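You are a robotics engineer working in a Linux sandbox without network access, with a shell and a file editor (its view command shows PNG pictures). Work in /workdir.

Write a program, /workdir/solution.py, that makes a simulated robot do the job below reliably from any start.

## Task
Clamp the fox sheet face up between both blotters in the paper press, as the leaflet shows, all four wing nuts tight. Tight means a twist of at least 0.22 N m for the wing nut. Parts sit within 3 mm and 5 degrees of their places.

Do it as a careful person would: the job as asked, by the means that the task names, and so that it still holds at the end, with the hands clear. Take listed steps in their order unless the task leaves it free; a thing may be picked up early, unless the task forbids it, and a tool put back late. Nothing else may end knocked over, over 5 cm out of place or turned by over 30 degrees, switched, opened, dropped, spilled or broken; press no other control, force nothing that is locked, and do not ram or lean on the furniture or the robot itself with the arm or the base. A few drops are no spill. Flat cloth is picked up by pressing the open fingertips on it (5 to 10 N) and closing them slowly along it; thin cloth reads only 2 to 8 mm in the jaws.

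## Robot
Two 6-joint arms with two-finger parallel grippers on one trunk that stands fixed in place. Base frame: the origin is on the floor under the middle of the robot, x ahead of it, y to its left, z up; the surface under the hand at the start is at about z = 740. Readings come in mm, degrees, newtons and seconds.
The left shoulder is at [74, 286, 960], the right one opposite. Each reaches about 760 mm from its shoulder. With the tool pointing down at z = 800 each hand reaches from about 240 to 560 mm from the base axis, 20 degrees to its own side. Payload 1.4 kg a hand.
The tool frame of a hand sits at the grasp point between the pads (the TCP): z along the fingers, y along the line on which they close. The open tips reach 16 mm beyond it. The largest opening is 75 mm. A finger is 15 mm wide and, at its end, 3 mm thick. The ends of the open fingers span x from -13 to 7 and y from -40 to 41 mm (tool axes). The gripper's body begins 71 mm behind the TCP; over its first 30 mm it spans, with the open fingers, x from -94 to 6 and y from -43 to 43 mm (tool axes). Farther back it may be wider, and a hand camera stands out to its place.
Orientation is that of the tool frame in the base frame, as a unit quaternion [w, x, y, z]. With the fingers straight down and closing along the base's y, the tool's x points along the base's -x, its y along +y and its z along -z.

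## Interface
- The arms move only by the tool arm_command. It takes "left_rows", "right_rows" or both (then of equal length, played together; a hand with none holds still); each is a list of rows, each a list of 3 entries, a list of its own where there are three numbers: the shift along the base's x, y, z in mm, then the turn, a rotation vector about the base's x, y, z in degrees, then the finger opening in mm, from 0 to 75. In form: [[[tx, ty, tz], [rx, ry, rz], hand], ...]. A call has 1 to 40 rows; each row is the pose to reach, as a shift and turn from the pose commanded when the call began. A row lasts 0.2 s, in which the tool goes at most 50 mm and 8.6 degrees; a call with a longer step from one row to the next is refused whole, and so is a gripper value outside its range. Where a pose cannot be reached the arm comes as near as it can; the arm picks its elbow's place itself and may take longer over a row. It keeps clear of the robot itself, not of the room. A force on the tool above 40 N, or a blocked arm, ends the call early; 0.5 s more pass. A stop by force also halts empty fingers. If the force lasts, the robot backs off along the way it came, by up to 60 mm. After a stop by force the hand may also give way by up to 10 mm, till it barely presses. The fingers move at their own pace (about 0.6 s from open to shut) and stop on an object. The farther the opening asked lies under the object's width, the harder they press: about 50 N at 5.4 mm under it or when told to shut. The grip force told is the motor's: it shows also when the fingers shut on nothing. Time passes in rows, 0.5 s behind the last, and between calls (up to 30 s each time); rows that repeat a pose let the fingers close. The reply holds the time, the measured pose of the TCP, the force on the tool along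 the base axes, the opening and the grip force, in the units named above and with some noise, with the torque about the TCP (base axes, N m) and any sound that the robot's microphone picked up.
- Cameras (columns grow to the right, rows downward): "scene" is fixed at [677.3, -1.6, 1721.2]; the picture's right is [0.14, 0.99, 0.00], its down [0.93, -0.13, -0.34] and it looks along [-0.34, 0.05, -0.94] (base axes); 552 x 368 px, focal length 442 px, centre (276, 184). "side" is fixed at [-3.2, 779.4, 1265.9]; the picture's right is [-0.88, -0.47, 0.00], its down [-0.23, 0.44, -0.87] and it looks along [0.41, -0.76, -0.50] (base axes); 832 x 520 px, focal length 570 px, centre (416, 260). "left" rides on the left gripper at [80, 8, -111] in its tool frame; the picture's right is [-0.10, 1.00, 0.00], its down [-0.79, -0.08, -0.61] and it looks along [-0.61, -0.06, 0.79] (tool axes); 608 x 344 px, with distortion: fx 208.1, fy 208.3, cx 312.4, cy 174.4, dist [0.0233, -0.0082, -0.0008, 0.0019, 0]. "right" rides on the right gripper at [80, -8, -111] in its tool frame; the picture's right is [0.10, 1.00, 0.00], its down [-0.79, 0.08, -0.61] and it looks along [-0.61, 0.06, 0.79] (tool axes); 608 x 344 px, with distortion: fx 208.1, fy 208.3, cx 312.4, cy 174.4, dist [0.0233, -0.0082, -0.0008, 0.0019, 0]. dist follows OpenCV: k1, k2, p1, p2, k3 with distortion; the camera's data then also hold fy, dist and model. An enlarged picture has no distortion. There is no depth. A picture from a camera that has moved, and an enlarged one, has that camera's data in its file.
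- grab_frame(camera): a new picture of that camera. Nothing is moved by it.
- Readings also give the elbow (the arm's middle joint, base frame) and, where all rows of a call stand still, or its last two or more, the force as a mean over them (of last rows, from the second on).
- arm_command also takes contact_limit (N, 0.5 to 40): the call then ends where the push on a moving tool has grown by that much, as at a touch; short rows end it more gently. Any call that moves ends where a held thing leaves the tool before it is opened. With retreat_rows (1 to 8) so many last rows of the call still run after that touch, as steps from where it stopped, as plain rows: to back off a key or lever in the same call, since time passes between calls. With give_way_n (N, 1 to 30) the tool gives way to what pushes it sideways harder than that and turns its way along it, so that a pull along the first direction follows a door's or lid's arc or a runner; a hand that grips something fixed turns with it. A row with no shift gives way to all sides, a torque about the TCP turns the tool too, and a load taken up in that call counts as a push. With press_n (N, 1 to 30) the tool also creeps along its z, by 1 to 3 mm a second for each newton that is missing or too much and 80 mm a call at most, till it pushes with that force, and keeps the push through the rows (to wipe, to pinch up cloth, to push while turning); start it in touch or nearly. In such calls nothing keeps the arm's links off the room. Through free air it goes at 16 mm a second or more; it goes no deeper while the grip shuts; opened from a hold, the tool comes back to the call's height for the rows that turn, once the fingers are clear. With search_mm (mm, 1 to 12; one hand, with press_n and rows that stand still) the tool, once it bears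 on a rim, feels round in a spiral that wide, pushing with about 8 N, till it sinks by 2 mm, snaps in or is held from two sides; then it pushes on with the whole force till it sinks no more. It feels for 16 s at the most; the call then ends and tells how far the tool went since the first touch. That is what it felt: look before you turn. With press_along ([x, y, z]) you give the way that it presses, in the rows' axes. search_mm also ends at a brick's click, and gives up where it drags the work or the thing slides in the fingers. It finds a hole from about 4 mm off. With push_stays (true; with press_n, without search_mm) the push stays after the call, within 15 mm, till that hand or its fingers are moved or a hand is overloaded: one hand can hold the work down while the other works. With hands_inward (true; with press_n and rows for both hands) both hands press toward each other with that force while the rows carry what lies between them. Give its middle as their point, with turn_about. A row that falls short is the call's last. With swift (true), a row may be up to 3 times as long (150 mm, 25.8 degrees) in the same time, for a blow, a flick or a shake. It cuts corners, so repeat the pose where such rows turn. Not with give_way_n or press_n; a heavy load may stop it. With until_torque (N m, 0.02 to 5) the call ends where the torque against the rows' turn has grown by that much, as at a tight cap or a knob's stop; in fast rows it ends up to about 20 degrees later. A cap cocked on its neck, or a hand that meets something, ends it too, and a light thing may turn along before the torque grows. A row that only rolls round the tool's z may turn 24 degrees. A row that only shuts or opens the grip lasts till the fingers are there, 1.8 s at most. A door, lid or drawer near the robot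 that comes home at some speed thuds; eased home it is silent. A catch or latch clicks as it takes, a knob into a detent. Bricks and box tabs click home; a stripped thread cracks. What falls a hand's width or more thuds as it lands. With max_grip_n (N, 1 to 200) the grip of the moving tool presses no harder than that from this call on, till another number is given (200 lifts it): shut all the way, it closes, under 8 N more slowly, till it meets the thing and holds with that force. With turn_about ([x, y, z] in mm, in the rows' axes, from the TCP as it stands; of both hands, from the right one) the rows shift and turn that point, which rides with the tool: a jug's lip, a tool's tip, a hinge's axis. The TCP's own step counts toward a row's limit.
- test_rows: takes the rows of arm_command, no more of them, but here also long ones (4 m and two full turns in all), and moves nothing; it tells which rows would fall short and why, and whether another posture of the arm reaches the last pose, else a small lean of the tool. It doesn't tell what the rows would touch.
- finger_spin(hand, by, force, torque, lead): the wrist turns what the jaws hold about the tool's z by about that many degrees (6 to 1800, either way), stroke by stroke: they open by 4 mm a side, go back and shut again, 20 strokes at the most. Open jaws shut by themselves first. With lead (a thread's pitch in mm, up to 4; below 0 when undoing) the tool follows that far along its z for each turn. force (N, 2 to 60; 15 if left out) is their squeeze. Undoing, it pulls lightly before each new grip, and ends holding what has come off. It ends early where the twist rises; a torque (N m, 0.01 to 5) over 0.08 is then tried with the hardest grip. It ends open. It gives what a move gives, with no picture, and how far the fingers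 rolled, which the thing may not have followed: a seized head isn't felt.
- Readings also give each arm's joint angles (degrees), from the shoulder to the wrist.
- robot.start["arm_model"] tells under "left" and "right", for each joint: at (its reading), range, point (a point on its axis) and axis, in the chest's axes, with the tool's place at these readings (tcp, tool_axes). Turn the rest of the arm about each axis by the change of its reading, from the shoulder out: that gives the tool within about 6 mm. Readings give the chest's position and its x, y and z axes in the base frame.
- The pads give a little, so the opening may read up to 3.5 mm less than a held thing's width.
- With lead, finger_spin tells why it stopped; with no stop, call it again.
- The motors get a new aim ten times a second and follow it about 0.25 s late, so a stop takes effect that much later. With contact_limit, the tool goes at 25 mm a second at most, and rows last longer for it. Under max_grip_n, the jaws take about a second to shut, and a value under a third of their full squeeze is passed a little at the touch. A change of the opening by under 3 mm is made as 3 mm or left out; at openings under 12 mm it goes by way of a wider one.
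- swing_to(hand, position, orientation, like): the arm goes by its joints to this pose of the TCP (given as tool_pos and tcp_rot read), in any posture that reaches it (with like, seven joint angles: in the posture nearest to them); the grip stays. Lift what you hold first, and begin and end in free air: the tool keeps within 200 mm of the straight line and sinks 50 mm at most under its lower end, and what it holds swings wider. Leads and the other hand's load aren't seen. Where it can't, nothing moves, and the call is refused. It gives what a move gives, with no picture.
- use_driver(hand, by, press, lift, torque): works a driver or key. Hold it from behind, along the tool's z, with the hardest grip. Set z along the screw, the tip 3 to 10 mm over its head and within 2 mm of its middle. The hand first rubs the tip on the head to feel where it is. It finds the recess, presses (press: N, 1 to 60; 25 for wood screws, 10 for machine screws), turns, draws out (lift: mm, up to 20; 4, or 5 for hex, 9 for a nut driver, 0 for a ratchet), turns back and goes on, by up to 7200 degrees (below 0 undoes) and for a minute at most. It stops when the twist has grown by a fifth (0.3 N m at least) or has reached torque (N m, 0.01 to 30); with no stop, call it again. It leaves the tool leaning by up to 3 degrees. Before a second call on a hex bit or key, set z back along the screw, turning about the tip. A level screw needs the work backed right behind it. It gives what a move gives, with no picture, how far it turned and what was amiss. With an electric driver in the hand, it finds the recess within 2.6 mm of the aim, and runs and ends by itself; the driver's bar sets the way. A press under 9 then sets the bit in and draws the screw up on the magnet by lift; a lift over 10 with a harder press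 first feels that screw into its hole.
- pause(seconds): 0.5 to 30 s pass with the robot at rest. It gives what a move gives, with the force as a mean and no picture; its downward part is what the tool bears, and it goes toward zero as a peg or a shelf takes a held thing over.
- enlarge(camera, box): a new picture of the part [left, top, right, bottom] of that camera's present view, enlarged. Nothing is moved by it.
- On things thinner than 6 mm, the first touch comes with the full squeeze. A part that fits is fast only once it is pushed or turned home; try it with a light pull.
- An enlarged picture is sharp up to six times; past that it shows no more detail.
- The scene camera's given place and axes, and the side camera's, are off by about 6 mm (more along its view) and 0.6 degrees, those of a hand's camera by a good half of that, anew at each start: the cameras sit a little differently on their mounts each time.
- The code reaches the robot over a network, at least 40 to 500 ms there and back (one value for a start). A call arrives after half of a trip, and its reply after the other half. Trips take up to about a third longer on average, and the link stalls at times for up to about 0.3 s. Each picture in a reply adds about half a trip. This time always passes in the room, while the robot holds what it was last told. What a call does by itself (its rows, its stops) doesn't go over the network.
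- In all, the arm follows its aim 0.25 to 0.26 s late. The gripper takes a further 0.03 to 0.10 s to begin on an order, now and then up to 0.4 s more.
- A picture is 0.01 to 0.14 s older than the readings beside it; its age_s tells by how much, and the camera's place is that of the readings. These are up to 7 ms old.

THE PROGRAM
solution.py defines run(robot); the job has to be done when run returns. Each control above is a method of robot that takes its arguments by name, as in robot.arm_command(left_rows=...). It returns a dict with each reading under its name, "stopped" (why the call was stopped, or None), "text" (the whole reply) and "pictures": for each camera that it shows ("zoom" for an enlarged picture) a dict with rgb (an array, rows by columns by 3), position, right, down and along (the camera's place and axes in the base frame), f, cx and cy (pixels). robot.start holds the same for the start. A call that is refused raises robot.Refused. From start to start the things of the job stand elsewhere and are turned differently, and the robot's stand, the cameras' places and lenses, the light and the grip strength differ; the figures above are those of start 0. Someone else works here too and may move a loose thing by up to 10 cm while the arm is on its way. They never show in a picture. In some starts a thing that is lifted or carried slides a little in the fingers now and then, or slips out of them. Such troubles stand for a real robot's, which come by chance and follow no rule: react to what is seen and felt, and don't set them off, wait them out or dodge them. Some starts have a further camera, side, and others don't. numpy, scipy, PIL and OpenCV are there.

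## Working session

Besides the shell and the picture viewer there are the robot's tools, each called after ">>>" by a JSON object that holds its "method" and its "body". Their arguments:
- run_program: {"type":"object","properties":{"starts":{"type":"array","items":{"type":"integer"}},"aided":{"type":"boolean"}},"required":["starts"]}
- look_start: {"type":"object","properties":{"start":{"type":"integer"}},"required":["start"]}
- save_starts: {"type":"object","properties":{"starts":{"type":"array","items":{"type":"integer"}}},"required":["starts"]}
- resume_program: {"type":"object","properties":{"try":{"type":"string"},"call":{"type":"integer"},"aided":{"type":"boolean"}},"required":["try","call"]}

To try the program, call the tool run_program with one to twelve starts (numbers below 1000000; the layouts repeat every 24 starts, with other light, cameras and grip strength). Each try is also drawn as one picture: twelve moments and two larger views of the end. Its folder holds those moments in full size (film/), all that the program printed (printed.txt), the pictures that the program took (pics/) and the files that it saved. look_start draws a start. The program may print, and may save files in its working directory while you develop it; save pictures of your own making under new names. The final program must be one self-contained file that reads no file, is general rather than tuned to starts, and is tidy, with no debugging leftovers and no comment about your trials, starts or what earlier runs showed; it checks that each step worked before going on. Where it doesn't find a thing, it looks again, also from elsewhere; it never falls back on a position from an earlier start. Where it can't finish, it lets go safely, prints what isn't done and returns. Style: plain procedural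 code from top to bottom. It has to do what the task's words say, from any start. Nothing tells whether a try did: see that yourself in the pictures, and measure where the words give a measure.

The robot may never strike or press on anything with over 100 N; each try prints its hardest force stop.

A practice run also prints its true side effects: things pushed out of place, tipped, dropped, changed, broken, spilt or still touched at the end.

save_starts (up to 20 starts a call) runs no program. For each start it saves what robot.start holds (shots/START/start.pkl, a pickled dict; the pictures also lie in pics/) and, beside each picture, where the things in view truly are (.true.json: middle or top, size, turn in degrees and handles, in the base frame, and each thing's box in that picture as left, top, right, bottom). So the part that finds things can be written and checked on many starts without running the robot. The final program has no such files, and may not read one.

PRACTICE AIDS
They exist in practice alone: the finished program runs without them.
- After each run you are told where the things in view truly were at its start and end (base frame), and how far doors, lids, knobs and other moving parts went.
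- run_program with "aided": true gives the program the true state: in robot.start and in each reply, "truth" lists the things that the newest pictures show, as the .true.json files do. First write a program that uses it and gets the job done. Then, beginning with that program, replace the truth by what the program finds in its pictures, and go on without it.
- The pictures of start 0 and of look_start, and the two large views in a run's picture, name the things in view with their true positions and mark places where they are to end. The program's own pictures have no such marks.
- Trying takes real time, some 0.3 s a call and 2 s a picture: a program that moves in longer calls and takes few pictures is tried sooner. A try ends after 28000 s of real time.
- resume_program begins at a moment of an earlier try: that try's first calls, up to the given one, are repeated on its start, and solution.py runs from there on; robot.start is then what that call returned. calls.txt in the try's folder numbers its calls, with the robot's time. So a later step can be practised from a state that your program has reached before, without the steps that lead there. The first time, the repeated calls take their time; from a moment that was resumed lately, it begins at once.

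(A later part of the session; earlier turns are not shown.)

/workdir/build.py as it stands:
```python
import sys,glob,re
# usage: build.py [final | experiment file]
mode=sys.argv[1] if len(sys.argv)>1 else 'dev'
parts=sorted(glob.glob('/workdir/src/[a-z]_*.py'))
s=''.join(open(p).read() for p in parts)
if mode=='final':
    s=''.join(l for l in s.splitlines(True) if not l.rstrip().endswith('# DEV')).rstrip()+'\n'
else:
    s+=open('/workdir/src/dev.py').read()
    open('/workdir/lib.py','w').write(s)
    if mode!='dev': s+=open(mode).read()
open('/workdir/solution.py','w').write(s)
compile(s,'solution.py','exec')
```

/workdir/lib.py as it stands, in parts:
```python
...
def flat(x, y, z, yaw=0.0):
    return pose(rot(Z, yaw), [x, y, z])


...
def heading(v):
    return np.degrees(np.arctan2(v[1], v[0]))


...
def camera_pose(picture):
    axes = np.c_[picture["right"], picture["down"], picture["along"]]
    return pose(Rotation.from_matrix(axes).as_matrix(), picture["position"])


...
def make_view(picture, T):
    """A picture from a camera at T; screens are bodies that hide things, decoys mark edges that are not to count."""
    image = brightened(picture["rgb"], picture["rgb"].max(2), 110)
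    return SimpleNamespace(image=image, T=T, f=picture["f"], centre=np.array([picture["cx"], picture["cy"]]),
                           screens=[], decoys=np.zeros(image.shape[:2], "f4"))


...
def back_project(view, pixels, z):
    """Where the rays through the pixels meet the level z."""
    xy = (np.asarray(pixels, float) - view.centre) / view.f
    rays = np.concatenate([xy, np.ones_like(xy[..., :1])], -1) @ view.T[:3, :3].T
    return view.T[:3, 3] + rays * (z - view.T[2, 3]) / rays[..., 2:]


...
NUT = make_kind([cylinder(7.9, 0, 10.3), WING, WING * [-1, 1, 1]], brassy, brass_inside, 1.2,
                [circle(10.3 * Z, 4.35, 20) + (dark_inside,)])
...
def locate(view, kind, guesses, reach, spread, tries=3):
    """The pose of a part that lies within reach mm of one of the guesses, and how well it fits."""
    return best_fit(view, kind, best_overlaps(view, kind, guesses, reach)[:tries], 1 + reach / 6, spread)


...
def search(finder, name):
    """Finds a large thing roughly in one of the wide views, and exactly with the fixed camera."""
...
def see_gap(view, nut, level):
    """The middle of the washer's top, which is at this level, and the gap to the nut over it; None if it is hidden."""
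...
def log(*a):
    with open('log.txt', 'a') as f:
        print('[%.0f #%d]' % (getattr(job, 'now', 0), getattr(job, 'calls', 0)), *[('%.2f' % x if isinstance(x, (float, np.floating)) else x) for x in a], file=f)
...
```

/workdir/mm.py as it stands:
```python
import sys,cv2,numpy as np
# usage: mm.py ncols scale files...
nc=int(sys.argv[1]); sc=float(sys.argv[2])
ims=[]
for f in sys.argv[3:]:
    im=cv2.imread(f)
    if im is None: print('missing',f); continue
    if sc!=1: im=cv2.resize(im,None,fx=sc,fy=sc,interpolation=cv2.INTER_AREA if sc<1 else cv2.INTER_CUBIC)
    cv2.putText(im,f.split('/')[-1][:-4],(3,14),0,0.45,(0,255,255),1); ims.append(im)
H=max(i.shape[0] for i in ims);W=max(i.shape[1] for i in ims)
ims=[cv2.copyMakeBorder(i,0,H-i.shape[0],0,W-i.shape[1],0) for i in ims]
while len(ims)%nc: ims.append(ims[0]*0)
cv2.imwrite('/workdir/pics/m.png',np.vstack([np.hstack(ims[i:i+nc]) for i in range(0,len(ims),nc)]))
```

```bash
cd /workdir; grep -n "scene" src/*.py | grep -v "^src/dev"; cat runs/092_start178/printed.txt; ls runs/092_start178/film; wc -l runs/092_start178/calls.txt; grep -n finger_spin runs/092_start178/calls.txt | head -30
```

```text
src/c_vis.py:69:def scene_view(points, pad):
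src/c_vis.py:70:    view = enlarged("scene", job.scene_pose, points, pad)
src/e_survey.py:126:        close, T = scene_view(apply(T, corners(PRESS)), 35), levelled(T, BASE_Z)
src/e_survey.py:143:            close = scene_view(apply(T, corners(PRESS)), 35)
src/e_survey.py:163:        close = scene_view(apply(guesses[6], np.vstack(blotters.body)), 45)
src/e_survey.py:300:        yield scene_view(whole_board(100), 0), scene_view
src/e_survey.py:347:    find_board(scene_view(map_points(BOARD_Z)[::30, ::30], 0))
src/e_survey.py:350:    job.scene_pose = job.base @ inv(base) @ job.scene_pose
src/e_survey.py:351:    find_board(scene_view(whole_board(100), 0))
src/h_sheets.py:141:        view = scene_view(apply(expected, sheet.kind.body[0]), pad)
src/h_sheets.py:160:    view = scene_view(apply(job.base, corners(PRESS)), 15)
src/h_sheets.py:254:    view = scene_view([apply(level, corners(sheet.kind.half) + share * sheet.offset) for share in (0, X + Y)], 35)
src/h_sheets.py:291:    job.sheets[index].offset = rough_offset(scene_view(apply(job.base, corners(PRESS)), 90), index, 60)
src/h_sheets.py:352:            shown = uncovered(job.scene_pose[:3, 3], outline, arm_bodies(arm, q), 4).reshape(2, 2, -1)
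src/h_sheets.py:468:    view = scene_view(points, 5)
src/h_sheets.py:477:    view = scene_view(points, 10)
src/i_plate.py:66:    view = scene_view(apply(expected, corners(PRESS)), 25)
src/k_nuts.py:88:        view, guesses = scene_view(tip, 40), [flat(*tip - 6 * Z, yaw) for yaw in range(0, 180, 15)]
src/l_moving.py:10:    view = scene_view([apply(T, corners(PRESS)) for T in plates], reach + 15)
src/m_steps.py:237:    job.scene_pose = camera_pose(robot.start["pictures"]["scene"])
Not done: putting on the nuts, tightening the nuts, looking at the press, sliding the press back to its place (a stud is not where it was seen).
00_0s.png
01_76s.png
02_220s.png
03_437s.png
04_829s.png
05_1157s.png
06_1759s.png
07_2402s.png
08_2960s.png
09_3457s.png
10_4248s.png
11_4785s.png
2367 runs/092_start178/calls.txt
```

```bash
cd /workdir; cat src/j_small.py; cat peek.py; python3 - <<'E'
import json,glob,re
calls={int(l.split()[0]):l.split() for l in open('runs/092_start178/calls.txt')}
fs=sorted(glob.glob('runs/092_start178/pics/*_zoom.json'),key=lambda f:int(re.search(r'(\d+)_zoom',f).group(1)))
print(len(fs)); print(open(fs[5]).read())
E
```

```text
# ---------------------------------------------------------------- washers and nuts in the hand

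# With this lean the wrist stands over the fingertips, so the arm hardly moves as they turn.
SPIN_LEAN = 11
# Leaning fingertips skid ahead as they bear down, by so many mm for each degree.
SKID = 0.08


def tipped(kind, T):
    """How far a part is tipped from the way it goes on a stud; a washer may go either way up."""
    return min(tilt_of(T), 180 - tilt_of(T)) if kind is WASHER else tilt_of(T)


def lies_flat(part):
    return tilt_of(part.T) < 14


def underside(kind):
    return kind.middle[2] - kind.half[2]


def grip_size(part, turn=0):
    """The part's width where it is gripped, the opening of the coming fingers, and how much less they may read."""
    if turn % 180 and (part.kind is NUT or tilt_of(part.T) > 55):
        width = np.ptp(apply(part.T, np.vstack(part.kind.body)) @ grip_pose(part, turn, 0)[:3, 1])
        return width, width + 12, width - 3
    return (22, 36, 3.5) if part.kind is WASHER else (16, 30, 3.5) if lies_flat(part) else (39.5, 54, 3.5)


def grip_pose(part, turn, lean, back=0):
    """The tool round a washer, the hub of a standing nut or the wing tips of a lying one, or some mm back from it."""
    T = part.T
    if lies_flat(part):
        bottom = apply(T, underside(part.kind) * Z)
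        point, yaw, level = bottom + 4 * Z, heading(T[:3, 0]), bottom[2]
    elif part.kind is WASHER:
        point, yaw, level = apply(T, 3 * T[2, 2] * Z), heading(T[:3, 2]), max(BOARD_Z, T[2, 3] - 5)
    else:
        point, yaw, body = apply(T, 12 * Z), heading(T[:3, 0]) + 90, apply(T, np.vstack(NUT.body))
        level, back = body[floor_at(body) == floor_at(point), 2].min(), back + max(0, lean) * SKID
    return tips_round(point - back * rot(Z, yaw + turn)[:, 0], pointing_down(yaw + turn, lean), level)


def roomiest(arm, choices, opening, skip, lift=45):
    """Of the choices (tool pose, yaw), the room to spare and the yaw of the best; the wrist is rather left straight."""
    rated = []
    for T, yaw in choices:
        room = min(15, room_for(arm, T, opening, skip, lift=lift))
        rated.append((room - abs(joints_for(arm, T)[0][5]) / 200 + whim() * (room > 4), room, yaw))
    return max(rated)[1:]


def best_grip(arm, part, lean, original=None):
    """The room to spare and the turn of the best grip with this lean; a part may be a stand-in for its original."""
    turns = range(0, 360, 20) if part.kind is WASHER and lies_flat(part) else (0, 180)
    choices = [(grip_pose(part, turn, lean), turn) for turn in turns]
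    return roomiest(arm, choices, grip_size(part)[1], [name_of(original or part)])


def pick_small(arm, part, turn, lean, back=0):
    """Takes a washer or a nut, unless the hand's camera shows it lying otherwise than was thought; tells which."""
    width, opening, slack = grip_size(part, turn)
    travel(arm, shifted(grip_pose(part, turn, lean, back), 42 * Z), opening)
    if not look_at(arm, part, 18):
        return False
    above = shifted(grip_pose(part, turn, lean, back), (np.ptp(apply(part.T, np.vstack(part.kind.body))[:, 2]) + 4) * Z)
    checked(glide(arm, above))
    settle(arm, above, 1.2)
    if not look_at(arm, part, 6):
        checked(rise(arm, 25))
        return False
    T = grip_pose(part, turn, lean, back)
    bear_down(arm, T)
    log("down", between(T, tool_pose(arm)), arm.force)  # DEV
    if tool_pose(arm)[2, 3] > T[2, 3] + 4:
        raise Trouble("the fingers did not get down beside the part")
    take_hold(arm, part, width, width - 3 if back else slack)
    carry(arm, inv(T) @ part.T)
    checked(send(arm, [forward(arm, arm.q)]))
    checked(rise(arm, 35))
    return True


def in_tool_axes(arm, view):
    back = inv(tool_pose(arm))
    return altered(view, T=back @ view.T, screens=[apply(back, body) for body in view.screens])


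def see_hold(arm, view):
    """Measures how the small part lies in the hand; that it has sunk or leans is believed only where it is plain."""
    view, kind = in_tool_axes(arm, view), arm.held.kind
    guesses = [shifted(arm.hold, x * X) for x in (0, 2, -2, -5)]
    hold, found = best_fit(view, kind, guesses, 2.5, [4, 0.3, 0.02, 0.05, 0.05, 3], 0.75)
    guesses = [hold, shifted(hold, [-2, 0, 3])]
    sunk, sunk_fit = best_fit(view, kind, guesses, 2.5, [4, 0.3, 2, 0.05, 0.05, 3], max(0.7, found))
    leaning, leaning_fit = best_fit(view, kind, [sunk], 2.5, [4, 0.3, 2, 0.05, 8, 3])
    show("hold", view, hold[:3, 3], found, sunk[:3, 3], sunk_fit, between(arm.hold, leaning)[4], leaning_fit)  # DEV
    if abs(sunk[2, 3] - hold[2, 3]) > 2 and sunk_fit > found + 0.03:
        hold, found = sunk, sunk_fit
    if abs(between(hold, leaning)[4]) > 3 and leaning_fit > found + 0.1:
        hold, found = leaning, leaning_fit
    if found < 0.4:
        raise Trouble("the part is no longer in the hand as it was")
    carry(arm, hold)


# ---------------------------------------------------------------- putting parts on the studs

def new_seats():
    """For each stud, in crosswise order: the parts on it, and how far its nut has come."""
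    return [SimpleNamespace(index=i, washer=None, nut=None, down=False, tight=False) for i in (0, 2, 1, 3)]


def stud_tip(seat, base=None):
    return apply(job.base if base is None else base, STUDS[seat.index] + STUD_HEIGHT * Z)


def bare_length(seat):
    return STUD_HEIGHT - stack_height(3) - PLATE_THICK - (8 if seat.washer else 0)


def bare_stud(seat):
    """The stud as far as it shows, in axes at its tip."""
    length = bare_length(seat)
    marks = [circle(-length * Z, 11, 40) + (dark_inside,)] if seat.washer else []
    return make_kind([np.vstack([cylinder(4, -length, -1), circle(0 * Z, 3, 32)[0]])], steely, any_edge, 0.8, marks)


def on_stud(seat, yaw, lean, base=None):
    """The tool pose in which the hand holds a part that is all the way down on the stud."""
    bottom = stud_tip(seat, base) - bare_length(seat) * Z
    return tips_round(bottom + 4 * Z, pointing_down(yaw, lean), bottom[2])


def names_at(seat):
    return ["stud%d" % seat.index] + [name_of(part) for part in (seat.washer, seat.nut) if part]


def best_approach(arm, seat, lean):
    """The room to spare and the yaw with which a washer is best put on this stud."""
    yaws = heading(stud_tip(seat) - arm.root) + np.arange(-100, 101, 20)
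    return roomiest(arm, [(on_stud(seat, yaw, lean), yaw) for yaw in yaws], 36, names_at(seat), 60)


def find_stud(view, seat, tip, reach):
    """The stud's tip, near the expected one; a wide search begins at several places, as the table is grey too."""
    view = altered(view, image=brightened(view.image, view.image[..., 2], 90))
    kind, spread = bare_stud(seat), [reach, reach, 0.4, 0.01, 0.01, 0.01]
    results = [locate(view, kind, [flat(*tip)], reach, spread)]
    if results[0][1] < 0.8 and reach > 5:
        guesses = [flat(*tip + np.multiply(d, 0.7 * reach)) for d in itertools.product((0, -1, 1), (0, -1, 1), [0])]
        results.append(locate(view, kind, guesses, 0.4 * reach, spread, 9))
    elif results[0][1] < 0.8:
        results.append(best_fit(view, kind, [flat(*tip)], 1.5, spread))
    T, found = max(results, key=lambda result: result[1])
    show("stud", view, T[:3, 3] - tip, found, guess=tip)  # DEV
    if found < (0.4 if reach > 5 else 0.3):
        raise Trouble("a stud is not where it was seen")
    return T[:3, 3]


def see_stud(arm, seat, tip, reach):
    """Measures in one picture the part in the hand and the stud below it; returns the stud's tip."""
    body = np.vstack(arm.held.kind.body)
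    view = hand_view(arm, np.vstack([apply(tool_pose(arm) @ arm.hold, body), tip, tip - 20 * Z]), reach + 6)
    see_hold(arm, view)
    view.screens += [apply(tool_pose(arm) @ arm.hold, piece) for piece in arm.held.kind.body]
    return find_stud(view, seat, tip, reach)


def holding_over(arm, tip, yaw, gap):
    """The tool pose that holds the part level and its underside gap mm over the tip."""
    R = inv(arm.hold)[:3, :3]
    T = flat(*tip + (gap - underside(arm.held.kind)) * Z, yaw - heading(-R[:, 0]))
    return T @ inv(arm.hold)


def gap_over(arm, tip):
    return apply(tool_pose(arm) @ arm.hold, underside(arm.held.kind) * Z) - tip


def landing(arm, tip):
    """How far from the tip the held part comes down when the arm dips."""
    gap = gap_over(arm, tip)
    return (gap + (gap[2] + 0.5) * dip_way(arm))[:2]


def line_up(arm, seat, tip, yaw, aside):
    """Aims the held part, from just above, at the stud, guided by the hand's camera; returns the stud's tip."""
    hover = shifted(holding_over(arm, tip, yaw, 0), -7 * dip_way(arm))
    checked(glide(arm, hover, speed=10))
    for _ in range(4):
        if not 3 < gap_over(arm, tip)[2] < 11 or np.hypot(*landing(arm, tip)) > 4:
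            settle(arm, shifted(holding_over(arm, tip, yaw, 0), -7 * dip_way(arm)), 3, 3)
        trim(arm, lambda: landing(arm, tip) - aside)
        tip = see_stud(arm, seat, tip, 3)
        log("lined", landing(arm, tip), gap_over(arm, tip)[2])  # DEV
        if np.hypot(*landing(arm, tip) - aside) < 0.7:
            break
    return tip


def felt_tip(arm, tip):
    """The stud's tip at the height at which the held washer rests on it, on the camera's line of sight."""
    sight = tip - (tool_pose(arm) @ camera_mount(arm))[:3, 3]
    return tip + sight / sight[2] * np.clip(gap_over(arm, tip)[2] + 0.7, -2.5, 2.5)


def touch_downs(arm, seat, yaw):
    """Lets the held part down on the stud, again and again with a slightly other aim; yields the stud's tip."""
    travel(arm, holding_over(arm, stud_tip(seat), yaw, 28))
    tip = see_stud(arm, seat, stud_tip(seat), 18)
    for ahead, across in ((0, 0), (0, 0), (0, 0), (1.3, 0), (-1.3, 0), (0, 1.3), (0, -1.3)):
        tip = line_up(arm, seat, tip, yaw, (rot(Z, yaw) @ [ahead, across, 0])[:2])
        dip(arm, gap_over(arm, tip)[2] + 10)
        log("touch", gap_over(arm, tip), arm.force)  # DEV
        felt = felt_tip(arm, tip) if arm.held.kind is WASHER else tip
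        yield tip
        checked(rise(arm, 10 - gap_over(arm, felt)[2], 5))
        tip = felt
    raise Trouble("a washer or a nut does not go on its stud")


def washer_place(seat, tip):
    return flat(*tip - (bare_length(seat) - 4) * Z)


def washer_is_on(view, seat, tip):
    """Whether the view shows a washer lying round this stud, which had none."""
    place = washer_place(seat, tip)
    view.screens.append(apply(flat(*tip), cylinder(4.5, 4 - bare_length(seat), 0)))
    T, found = best_fit(view, WASHER, [place], 3, [2, 2, 0.05, 0.05, 0.05, 0.05])
    show("seated", view, between(place, T), found)  # DEV
    return found > 0.45 and np.linalg.norm(between(place, T)[:2]) < 4


def fit_washer(arm, seat, yaw):
    for tip in touch_downs(arm, seat, yaw):
        if gap_over(arm, tip)[2] > -4:
            push(arm, -4 * Z)
        if gap_over(arm, tip)[2] < -4:
            break
    checked(glide(arm, holding_over(arm, tip, yaw, 2 - bare_length(seat)), speed=5))
    washer = arm.held
    let_go(arm, 36)
    checked(rise(arm, 35))
    if not washer_is_on(hand_view(arm, washer_place(seat, tip)[:3, 3], 28), seat, tip):
        raise Trouble("a washer did not stay on its stud")
    washer.T, washer.state, seat.washer = washer_place(seat, stud_tip(seat)), "on", washer


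import numpy as np
def run(robot):
    s=robot.start
    print({k:s[k] for k in s if k.startswith('right') and k[6:] in('tool_pos','tcp_rot','wrist_force','finger_gap')})
    for cam in ('right','side','scene'):
        try: r=robot.grab_frame(camera=cam)
        except Exception as e: continue
        for t in r.get('truth',[]):
            if t['name'] in('blotter','fox sheet') and cam=='right': print(cam,t['name'],t['centre'],t['yaw'],t.get('tilt'))
    r=robot.enlarge(camera='right',box=[150,60,470,300])
505
{"position": [669.5, 246.9, 1951.6], "right": [-0.0531, 0.9986, 0.0], "down": [0.9812, 0.0522, -0.1859], "along": [-0.1856, -0.0099, -0.9826], "f": 1644.9, "cx": -209.1, "cy": 72.6, "age_s": 0.097}
```

```bash
cd /workdir; python3 - <<'E'
import json,glob,re,numpy as np
calls={int(l.split()[0]):l.split() for l in open('runs/092_start178/calls.txt')}
fs=sorted(glob.glob('runs/092_start178/pics/*_zoom.json'),key=lambda f:int(re.search(r'(\d+)_zoom',f).group(1)))
out=[]
for f in fs:
    n=int(re.search(r'(\d+)_zoom',f).group(1)); d=json.load(open(f))
    t=float(calls.get(n-1,calls[1])[1])
    if 900<t<2000:
        p=np.array(d['position'])
        if p[2]>1400: out.append('%d:S'%n); continue
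        R=np.c_[d['right'],d['down'],d['along']]
        r=R@[(304-d['cx'])/d['f'],(172-d['cy'])/d['f'],1]
        q=p+r*(800-p[2])/r[2]
        out.append('%d(%ds %d,%d)'%(n,t,q[0],q[1]))
print(' '.join(out))
E
```

```text
543(903s 333,481) 554(926s 432,436) 557(934s 399,435) 559(943s 398,436) 566(968s 522,221) 569(983s 519,226) 573(994s 518,224) 577(1009s 517,224) 582(1032s 500,229) 585(1042s 393,-8) 588(1051s 396,-2) 595(1075s 335,240) 598(1085s 337,230) 602(1101s 334,233) 609(1122s 332,232) 641(1201s 333,232) 672(1262s 336,231) 678(1277s 330,231) 682(1283s 345,95) 687(1295s 328,109) 698(1320s 440,127) 701(1332s 399,124) 705(1343s 399,117) 713(1363s 326,381) 716(1368s 331,365) 720(1383s 329,370) 722(1385s 330,369) 732(1402s 329,370) 734(1405s 330,370) 740(1423s 326,378) 789(1496s 323,363) 826:S 827:S 828:S 829:S 830:S 831:S 832:S 833:S 834:S 835:S 838(1591s 332,383) 844(1603s 408,-84) 850(1628s 397,-90) 863(1671s 415,-13) 868(1683s 400,-12) 873(1696s 409,-7) 880(1706s 511,247) 882(1709s 514,238) 884(1711s 512,239) 888(1718s 512,239) 894(1726s 508,227) 931(1799s 511,224) 937(1819s 411,-153) 943(1828s 401,-160) 957(1854s 418,-19) 962(1858s 401,-13) 965(1862s 409,-10) 972(1872s 515,393) 978(1886s 521,374) 990(1909s 522,377) 995(1921s 522,379) 1005(1947s 522,380) 1014(1958s 405,173) 1022:S 1023:S 1024:S 1025:S 1026:S 1027:S 1028:S 1029:S 1030:S 1033(1997s 407,173)
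```

```bash
cd /workdir; P=runs/092_start178/pics; python3 mm.py 4 0.7 $(for n in 598 609 641 672 678 716 740 789 838 880 894 931 972 978 990 1005; do printf "$P/%03d_zoom.png " $n; done)
```

```text
(no output)
```

View /workdir/pics/m.png

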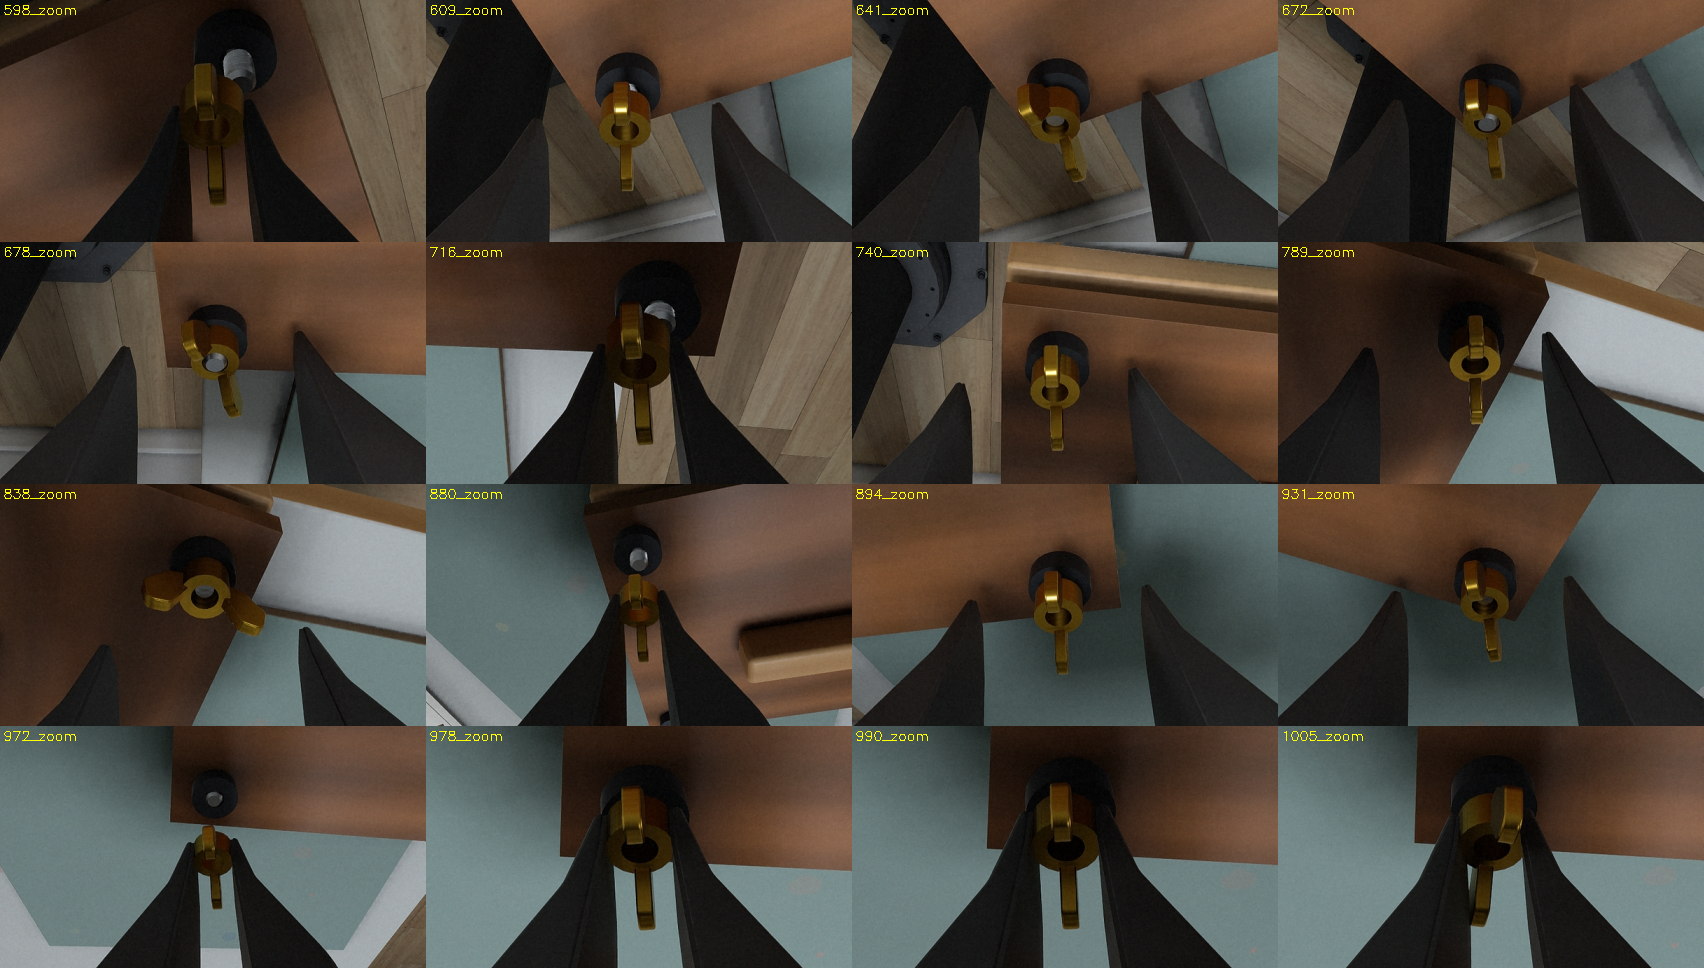

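```bash
cd /workdir; ls -d runs/08[4-9]* runs/07[4-9]* | tr '\n' ' '; ls runs/084_start164 | head -30; grep -n -A40 "NUT" runs/084_start164/log.txt | head -70 | cut -c1-150
```

```text
runs/074_start111 runs/074_start121 runs/074_start123 runs/074_start128 runs/074_start132 runs/074_start133 runs/074_start134 runs/074_start135 runs/074_start136 runs/074_start137 runs/074_start144 runs/074_start149 runs/075_start111 runs/075_start121 runs/075_start123 runs/075_start128 runs/075_start132 runs/075_start135 runs/075_start136 runs/075_start137 runs/075_start149 runs/075_start159 runs/075_start183 runs/075_start87 runs/076_start138 runs/076_start139 runs/076_start140 runs/076_start141 runs/076_start142 runs/076_start143 runs/076_start145 runs/076_start146 runs/076_start147 runs/076_start148 runs/076_start150 runs/076_start151 runs/077_start140 runs/078_start140 runs/079_start140 runs/084_start164 runs/084_start165 runs/084_start166 runs/084_start167 runs/084_start168 runs/084_start169 runs/084_start170 runs/084_start171 runs/084_start172 runs/084_start173 runs/084_start174 runs/084_start175 runs/085_start164 runs/085_start169 runs/085_start170 runs/085_start171 runs/085_start174 runs/085_start175 runs/086_start171 runs/087_start171 runs/088_start171 runs/089_start154 runs/089_start160 runs/089_start163 runs/089_start164 runs/089_start167 runs/089_start168 runs/089_start169 runs/089_start170 runs/089_start171 runs/089_start173 calls.txt
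dbg
film
film.png
log.txt
moves.pkl
pics
printed.txt
solution.py
state_cal.pkl
state_down1.pkl
state_down2.pkl
state_down3.pkl
state_down4.pkl
state_laid0.pkl
state_laid1.pkl
state_laid2.pkl
state_plate.pkl
state_sheets.pkl
state_tight.pkl
state_trouble396.pkl
state_trouble887.pkl
state_washers.pkl
467:[758 #600] NUT right [ 329.32 -161.76  747.9 ] 0 2
468-[765 #601] regain right False [-0.03 -0.2  -1.19  0.1   0.21 -0.11]
469-[769 #603] 221_look [-0.38 -3.85 -0.83 -1.88  0.09 -0.39] 0.91
470-[776 #610] settle gave up [ 0.84  0.11 -0.83  0.03 -0.18  0.22]
471-[776 #611] 222_look [-1.12  0.44 -0.35 -0.05 -0.06  0.11] 0.91
472-[778 #612] down [ 1.08  0.72 -0.15 -0.13  0.38 -0.17] [-0.1  0.1  6.7]
473-[779 #613] gap 15.10 16
474-[782 #616] regain right False [-1.29 -1.35 -1.32 -0.16  0.11 -0.14]
475-[787 #618] 223_hold [ 3.78 -0.01 17.78] 0.84 [ 3.94 -0.03 17.49] 0.86 -0.70 0.85
476-[787 #618] 224_stud [-1.53 -0.49 -0.18] 0.84
477-[789 #619] trim [ 0.1  -0.53]
478-[789 #620] 225_hold [ 3.79 -0.05 17.78] 0.80 [ 3.97 -0.07 17.49] 0.80 -0.80 0.86
479-[789 #620] 226_stud [ 0.62  0.61 -0.05] 0.66
480-[789 #620] lined [-0.49 -1.13] 8.59
481-[789 #620] trim [-0.49 -1.13]
482-[791 #621] trim [ 0.23 -0.22]
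483-[791 #622] 227_hold [ 3.8  -0.05 17.78] 0.79 [ 3.96 -0.08 17.51] 0.80 -0.72 0.83
484-[791 #622] 228_stud [ 0.07  0.08 -0.12] 0.70
485-[791 #622] lined [ 0.15 -0.34] 8.95
486-[794 #623] touch [-0.96 -2.93 -3.02] [-0.7 -1.5  4.1]
487-[803 #625] pull [-0.6  -0.77 -2.06] [ 0.2  0.9 -8.1]
488-[806 #628] sighting 12 [-1.84 -1.14  4.03] 0.77
489-[806 #628] 229_washer 5.34 0.71
490-[806 #628] 230_nut 5.23 -32.63 0.78
491-[813 #630] hub [-0.26  1.04  2.16] 14.60
492-[818 #631] stroke 180 179.47 0.02 14.60 None
493-[828 #636] hub [0.65 0.47 0.48] 14.80
494-[834 #637] stroke 180 179.58 0.04 14.80 None
495-[842 #640] hub [0.12 0.88 2.5 ] 14.60
496-[847 #641] stroke 180 179.31 0.09 14.60 None
497-[856 #645] hub [0.21 0.76 2.25] 14.60
498-[861 #646] stroke 180 179.54 0.07 14.60 None
499-[870 #650] hub [-0.53  0.69  1.97] 14.60
500-[875 #651] stroke 180 179.64 0.06 14.60 None
501-[885 #656] settle gave up [ 1.37  0.65  0.99  0.17 -0.38 -0.46]
502-[886 #657] hub [-0.48  0.42 -0.82] 14.60
503-[892 #658] stroke 180 179.34 0.06 14.60 None
504-[900 #661] hub [0.06 0.86 0.79] 14.60
505-[905 #662] stroke 168.33 167.96 0.04 14.60 None
506-[906 #664] sighting 12 [-6.58  0.93  5.23] 0.53
507-[906 #664] 231_washer 1.06 0.67
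--
520:[929 #676] NUT left [328.93 -99.87 747.98] 180 0
521-[930 #677] regain right False [-0.09 -1.3  -1.56 -0.26  0.12 -0.23]
522-[936 #679] regain left False [-0.21 -0.96 -0.84 -0.24  0.16 -0.03]
523-[942 #681] 237_look [ 1.49 -2.67  2.79 -0.99 -0.81  0.16] 0.99
524-[944 #685] 238_look [-1.31 -0.99 -0.54 -0.3   0.07 -0.22] 0.98
525-[947 #686] down [ 0.63 -0.91 -0.07 -0.16 -0.15 -0.02] [0.  0.9 3.8]
526-[948 #687] gap 14.80 16
527-[951 #690] regain left False [ 0.17  0.01 -1.1  -0.08 -0.04  0.1 ]
528-[955 #692] 239_hold [ 3.28 -0.12 17.78] 0.86 [ 2.79 -0.13 18.62] 0.86 0.25 0.86
529-[955 #692] 240_stud [-0.06  0.09  0.04] 0.76
530-[957 #693] trim [ 1.06 -0.72]
531-[958 #694] trim [-0.   -0.08]
532-[958 #695] 241_hold [ 3.36 -0.08 17.78] 0.93 [ 3.19 -0.08 18.07] 0.93 0.08 0.93
533-[958 #695] 242_stud [-0.33 -0.1   0.03] 0.66
534-[958 #695] lined [ 0.28 -0.05] 6.66
535-[961 #696] touch [-0.19  0.03 -3.26] [-2.7  0.3  3.4]
536-[970 #698] pull [ 0.26 -0.79 -3.16] [ 0.  -0.6 -6.8]
537-[972 #701] sighting 12 [ 0.68 -1.61  6.36] 0.93
538-[972 #701] 243_washer 7.01 0.99
539-[972 #701] 244_nut 6.89 77.30 0.85
540-[979 #703] hub [-0.93 -0.39  1.28] 14.80
541-[985 #704] stroke 180 179.36 0.07 14.80 None
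542-[993 #707] hub [-1.09 -0.22  0.9 ] 14.80
543-[998 #708] stroke 180 179.57 0.06 14.80 None
544-[1006 #711] hub [-0.47 -0.18  0.88] 14.80
545-[1012 #712] stroke 180 179.59 0.05 14.80 None
546-[1020 #715] hub [-0.48 -0.69  1.04] 14.80
547-[1026 #716] stroke 180 179.78 0.05 14.60 None
```

```bash
cd /workdir; P=runs/092_start178/pics; python3 - <<'E'
import json,glob,re,numpy as np
calls={int(l.split()[0]):l.split() for l in open('runs/092_start178/calls.txt')}
fs=sorted(glob.glob('runs/092_start178/pics/*_zoom.json'),key=lambda f:int(re.search(r'(\d+)_zoom',f).group(1)))
out=[]
for f in fs:
    n=int(re.search(r'(\d+)_zoom',f).group(1)); d=json.load(open(f))
    t=float(calls.get(n-1,calls[1])[1])
    if 400<t<900:
        p=np.array(d['position'])
        if p[2]>1400: continue
        R=np.c_[d['right'],d['down'],d['along']]
        r=R@[(304-d['cx'])/d['f'],(172-d['cy'])/d['f'],1]
        q=p+r*(800-p[2])/r[2]
        out.append('%d(%ds %d,%d)'%(n,t,q[0],q[1]))
print(' '.join(out))
E
cat off.py
```

```text
265(465s 681,-150) 285(500s 506,152) 323(561s 527,655) 330(567s 518,717) 337(579s 674,192) 356(609s 510,203) 383(650s 357,242) 386(655s 348,247) 393(669s 463,128) 403(678s 458,138) 407(686s 457,137) 412(694s 440,145) 415(698s 402,408) 419(703s 399,402) 426(720s 463,271) 429(725s 458,278) 431(727s 459,277) 436(731s 441,276) 456(769s 334,379) 461(778s 331,379) 473(796s 457,440) 492(824s 444,274) 513(858s 417,441) 521(870s 414,438) 528(880s 523,368) 530(883s 517,368) 533(887s 516,368) 538(895s 499,365) 541(899s 336,485)
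# offline job state from the saved truth
from lib import *
import json,glob,lib
class FR:
    Refused=Exception
def things(s):
    d={}
    for f in glob.glob(f'shots/{s}/pics/*.true.json'):
        t=json.load(open(f));th=t if isinstance(t,list) else t.get('things',t)
        for x in th: d[(x['name'],tuple(x['centre']))]=x
    return list(d.values())
def setup(s):
    job.truth=None;job.surveyed=True;job.home=None;job.setbacks=0;job.chance=np.random.default_rng(0)
    r=FR();r.start=pickle.load(open(f'shots/{s}/start.pkl','rb'));job.robot=r
    job.arms=[make_arm('left'),make_arm('right')];note(r.start)
    for a in job.arms: a.q=np.array([85*a.side,-5,5,-20,0,0.]);a.command=forward(a,a.q)
    job.scene_pose=camera_pose(r.start['pictures']['scene'])
    th=things(s);g=lambda n:[x for x in th if x['name']==n]
    h=dict(centre=np.add(g('fox sheet')[0]['centre'],[0,-49,0]),yaw=-90);job.board=flat(h['centre'][0]-45,h['centre'][1]+260,748,0)
    b=g('press base')[0];job.base=flat(*b['centre'][:2],BASE_Z,b['yaw']+90)
    job.base=job.base@flat(0,0,0,0 if b['size'][0]<b['size'][1] else 90)
    p=g('press plate')[0];job.plate=new_part(PLATE,flat(*p['centre'][:2],748,p['yaw']+(90 if p['size'][0]<p['size'][1] else 0)))
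    job.rack=flat(*h['centre'][:2],748,h['yaw']+90)
    job.sheets=[new_part(k,slot_pose(job.rack,i),'racked') for i,(k,_,_) in enumerate(SLOTS)]
    job.washers=[]
    for w in g('spacer washer'):
        c=np.array(w['centre']);T=flat(*c)
        if w.get('tilt',0)>10:
            l=apply(inv(job.board),c);ax=int(np.argmax(np.abs(l[:2])-BOARD));dn=job.board[:3,ax]*np.sign(l[ax])
            T=pose(rot(np.cross(Z,dn),w['tilt']),c)
        job.washers.append(new_part(WASHER,T))
    job.nuts=[]
    for n in g('wing nut'):
        c=n['centre']
        job.nuts.append(new_part(NUT,flat(c[0],c[1],748+8,n['yaw'])@pose(rot(X,-90),-10*Y) if n.get('tilt',0)>45 else flat(c[0],c[1],748,n['yaw'])))
lib.log=lambda *a:print(*[('%.1f'%x if isinstance(x,(float,np.floating)) else x) for x in a])
def after_sheets():
    for i,sh in enumerate(job.sheets): sh.T=next(sheet_places(i));sh.state='laid'
```

```bash
cd /workdir; cat > t94.py <<'E'
import glob,re,numpy as np
rows=[]
for f in sorted(glob.glob('runs/0[678]*_start*/log.txt')):
    cur=None
    for l in open(f):
        w=l.split()
        if len(w)<3: continue
        if w[2]=='NUT':
            if cur: rows.append(cur)
            cur=dict(f=f.split('/')[1],seq=[],tot=0,pull=None)
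        elif cur is None: continue
        elif w[2]=='pull': cur['pull']=float(re.findall(r'-?\d+\.\d*',l.split('pull')[1])[2])
        elif w[2].endswith('_nut'): cur['seq'].append('g%s'%w[3]); cur['last']=float(w[3]); cur.setdefault('first',float(w[3]))
        elif w[2]=='stroke':
            d=float(w[4]); cur['tot']+=d
            if cur['seq'] and not isinstance(cur['seq'][-1],str): cur['seq'][-1]+=round(d)
            else: cur['seq'].append(round(d))
            if w[-1]!='None': cur['seq'].append('STOP')
        elif w[2] in('TROUBLE',): cur['seq'].append('T')
        elif w[2] in ('TIGHTEN',) or 'REL' in w[2].upper():
            rows.append(cur);cur=None
    if cur: rows.append(cur)
rows=[r for r in rows if r['tot']>0]
t=np.array([r['tot']*1.25/360 for r in rows]); print(len(t),np.percentile(t,[0,2,10,25,50,75,90,95,98,100]).round(2))
print('first',np.percentile([r['first'] for r in rows],[0,2,10,25,50,75,90,98,100]).round(2))
print('tot+last',np.percentile([r['tot']*1.25/360+r['last'] for r in rows],[0,2,10,25,50,75,90,98,100]).round(2))
for r in sorted(rows,key=lambda r:-r['tot'])[:10]+sorted(rows,key=lambda r:r['tot'])[:10]: print(r['f'],round(r['tot']*1.25/360,1),r['pull'],r['seq'])
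E
python3 t94.py
```

```text
184 [3.55 4.36 4.88 5.36 5.85 6.24 6.72 6.94 7.16 7.39]
first [4.46 5.24 5.59 5.91 6.32 6.89 7.19 7.69 8.14]
tot+last [4.4  5.08 5.48 5.88 6.3  6.77 7.1  7.64 8.34]
061_start101 7.4 None ['T', 'g7.94', 1260, 'g2.87', 568, 'g1.33', 124, 'g0.45', 'g1.31', 179, 'g0.27']
064_start113 7.3 0.13 ['g7.59', 1256, 'g3.21', 665, 'g0.22', 'g2.69', 180, 'g0.33']
064_start119 7.2 -1.78 ['g6.38', 1260, 'g1.74', 242, 'g2.30', 403, 'g0.69', 'g1.54', 180, 'g1.11']
060_start86 7.2 -1.5 ['g7.52', 1254, 'g3.14', 640, 'g0.56', 'g1.23', 179, 'g0.17']
060_start87 7.1 -0.99 ['g7.59', 1256, 'g3.06', 618, 'g0.53', 'g0.82', 179, 'g-0.89']
064_start116 7.1 -1.83 ['g6.73', 1259, 'g3.67', 792, 'g-0.56']
061_start102 7.1 0.13 ['g8.14', 1255, 'g3.62', 778, 'g1.19']
084_start173 7.0 -1.64 ['g6.14', 1255, 'g1.70', 231, 'g2.14', 355, 'g0.96', 'g1.03', 179, 'g-0.95']
060_start85 7.0 1.5 ['g7.17', 1253, 'g3.55', 759, 'g0.05']
084_start174 6.9 -1.56 ['g6.11', 1259, 'g1.70', 228, 'g2.07', 335, 'g-0.33', 'g1.52', 180, 'g-0.27']
061_start102 3.5 -0.76 ['g4.46', 1022, 'g0.85']
084_start165 4.3 -1.67 ['g5.24', 1249, 'g0.91']
060_start94 4.4 -2.15 ['g5.36', 1253, 'g1.18', 'T']
061_start99 4.4 -2.47 ['g5.31', 1254, 'g0.79']
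064_start119 4.4 -3.16 ['g5.27', 1257, 'g1.01']
084_start174 4.4 0.67 ['g5.72', 1255, 'g1.17']
060_start89 4.4 -3.36 ['g5.75', 1256, 'g1.19']
061_start103 4.4 -3.16 ['g5.30', 1258, 'g0.87']
064_start111 4.4 -1.18 ['g5.47', 1259, 'g1.19', 'T']
061_start104 4.4 -0.38 ['g6.89', 1259, 'g1.17']
```

```bash
cd /workdir; P=runs/092_start178/pics; python3 mm.py 3 0.9 $(for n in 528 538 566 595 609 641 672 678 713; do printf "$P/%03d_zoom.png " $n; done); sed -n 604,680p runs/092_start178/calls.txt | awk '{printf "%s:%s ",$1,$2}'
```

```text
604:1112.0 605:1113.9 606:1119.7 607:1120.8 608:1122.4 609:1130.2 610:1131.5 611:1137.3 612:1138.9 613:1147.9 614:1149.8 615:1150.3 616:1156.6 617:1158.0 618:1164.3 619:1165.8 620:1166.3 621:1168.5 622:1169.9 623:1173.1 624:1173.6 625:1176.1 626:1177.3 627:1178.5 628:1179.7 629:1180.2 630:1183.3 631:1185.2 632:1186.6 633:1188.5 634:1189.7 635:1194.1 636:1196.5 637:1197.8 638:1199.3 639:1201.3 640:1201.8 641:1204.1 642:1208.8 643:1209.2 644:1210.7 645:1211.8 646:1213.1 647:1213.6 648:1216.1 649:1217.4 650:1218.5 651:1220.5 652:1221.7 653:1226.1 654:1226.5 655:1228.9 656:1230.3 657:1230.8 658:1232.4 659:1233.9 660:1235.3 661:1235.8 662:1237.5 663:1238.0 664:1241.3 665:1248.6 666:1250.8 667:1252.6 668:1258.4 669:1259.9 670:1261.2 671:1262.5 672:1263.8 673:1264.4 674:1266.2 675:1266.7 676:1269.8 677:1277.1 678:1279.5 679:1280.7 680:1282.6 
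```

View /workdir/pics/m.png

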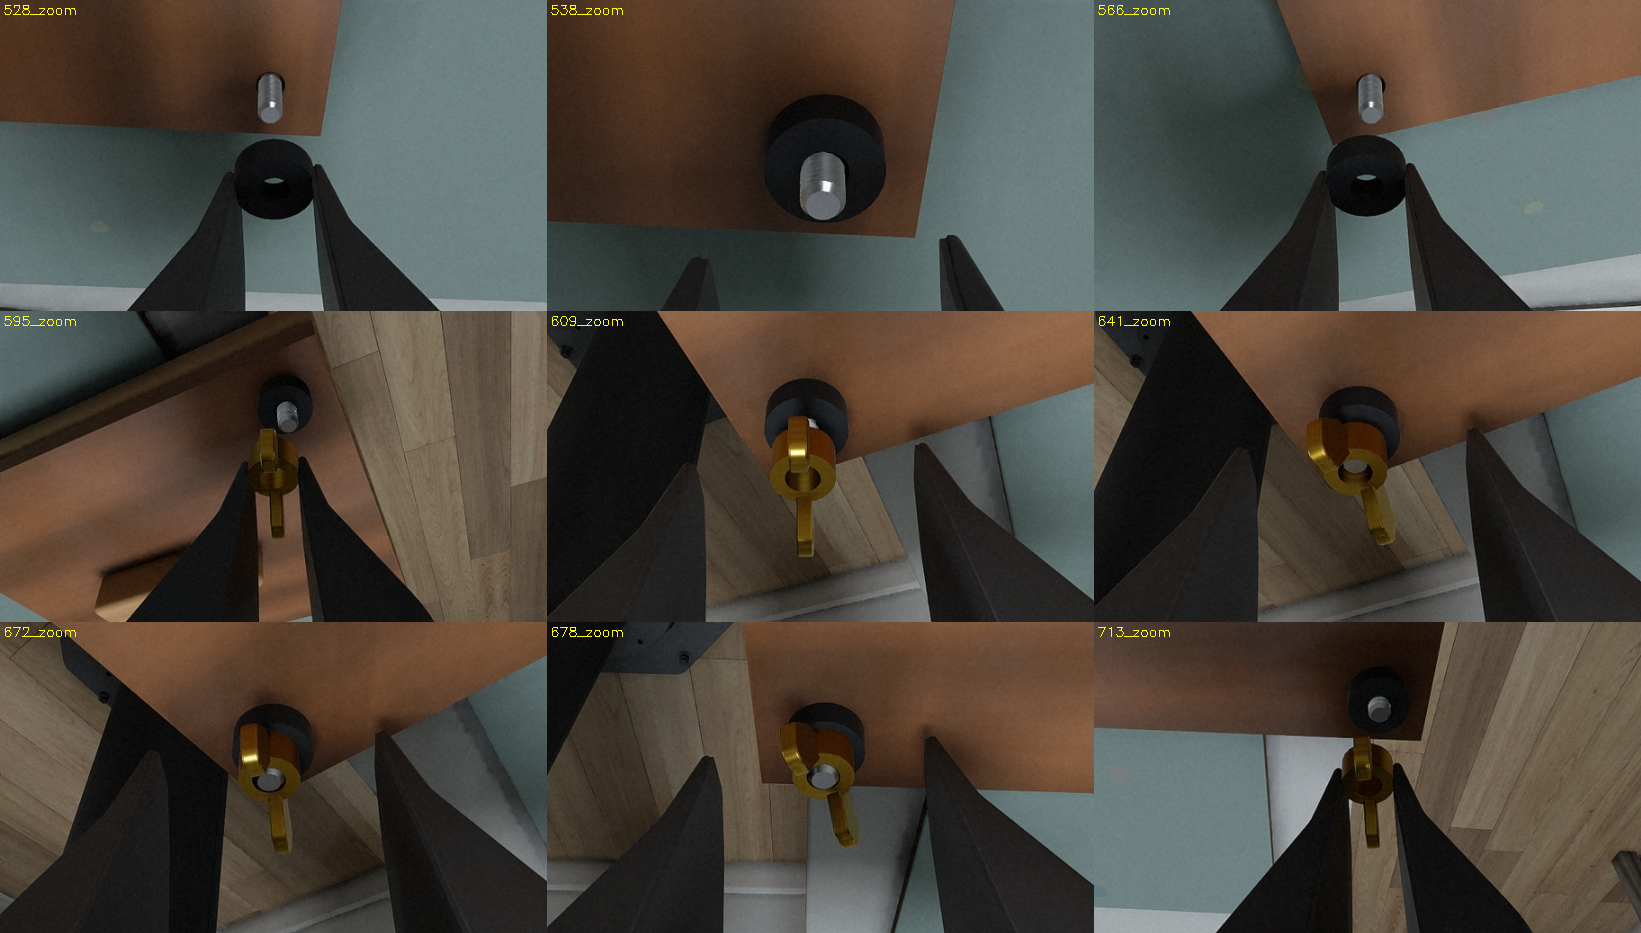

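```bash
cd /workdir; python3 build.py >/dev/null; grep -n "def load_view" -A12 src/dev.py; cat > t95.py <<'E'
from off import *
import lib
lib.show=lambda *a,**k:None
from PIL import Image
for n in (609,641,672,678,740,789,838,894,931):
    p='runs/092_start178/pics/%03d_zoom'%n
    d=json.load(open(p+'.json'));d['rgb']=np.array(Image.open(p+'.png').convert('RGB'))
    v=make_view(d,camera_pose(d))
    c=back_project(v,np.array([304,150.]),800)
    nut,found=locate(v,NUT,[flat(*c[:2],798,y) for y in range(0,180,15)],26,[10,10,0.02,0.02,0.02,8])
    print(n,nut[:3,3].round(1),round(heading(nut[:3,0])),round(found,2),see_gap(v,nut,795))
E
python3 t95.py
cat > solution.py <<'E'
def run(robot):
    for cam in ('left','right','side','scene'):
        try: r=robot.grab_frame(camera=cam)
        except Exception as e: continue
        print(cam,[(t['name'],t['centre'],t.get('tilt')) for t in r.get('truth',[]) if t['name'] in('wing nut','spacer washer','press plate','press base') and t['centre'][1]>200])
E
```

```text
22:def load_view(f):
23-    d = pickle.load(open(f, 'rb'))
24-    return SimpleNamespace(image=d['rgb'].astype('f4'), decoys=np.zeros(d['rgb'].shape[:2], 'f4'), **d)
25-class Spy:
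26-    def __init__(s, r): s.r = r; s.start = r.start; s.Refused = r.Refused; job.calls = 0; job.truth = r.start.get('truth')
27-    def __getattr__(s, k):
28-        def call(**kw):
29-            job.calls += 1
30-            r = getattr(s.r, k)(**kw)
31-            job.now = r.get('time_s', getattr(job, 'now', 0))
32-            if r.get('truth'): job.truth = r['truth']
33-            odd = [l for l in r['text'].split('\n') if not l.startswith(('time_s', 'left_', 'right_', 'chest', 'left joints', 'right joints', 'taken')) and 'times; it has' not in l]
34-            if odd: log('   >>', k, ' | '.join(odd)[:400])
609 [330.5 236.7 798. ] 73 0.53 (array([330.93, 240.27, 795.  ]), np.float64(6.8136918940334))
641 [334.  237.2 798. ] 92 0.49 (array([332.64, 237.61, 795.  ]), np.float64(2.6106605548792503))
672 [339.8 236.8 798. ] 68 0.37 (array([336.7, 234.3, 795. ]), np.float64(-1.2299389209493095))
678 [331.9 238.  798. ] 117 0.38 (array([330.46, 234.48, 795.  ]), np.float64(-1.6985607453285274))
740 [324.8 371.6 798. ] 105 0.56 (array([324.12, 369.72, 795.  ]), np.float64(0.8857810856569017))
789 [320.3 356.3 798. ] 23 0.72 (array([321.35, 356.06, 795.  ]), np.float64(1.8514734400535808))
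838 [325.8 379.1 798. ] 87 0.59 (array([326.25, 378.13, 795.  ]), np.float64(2.6929041249727512))
894 [508.1 230.3 798. ] 82 0.46 (array([507.64, 231.54, 795.  ]), np.float64(4.175795096844054))
931 [508.  229.9 798. ] 121 0.6 (array([507.4 , 228.52, 795.  ]), np.float64(1.3942317732004132))
```

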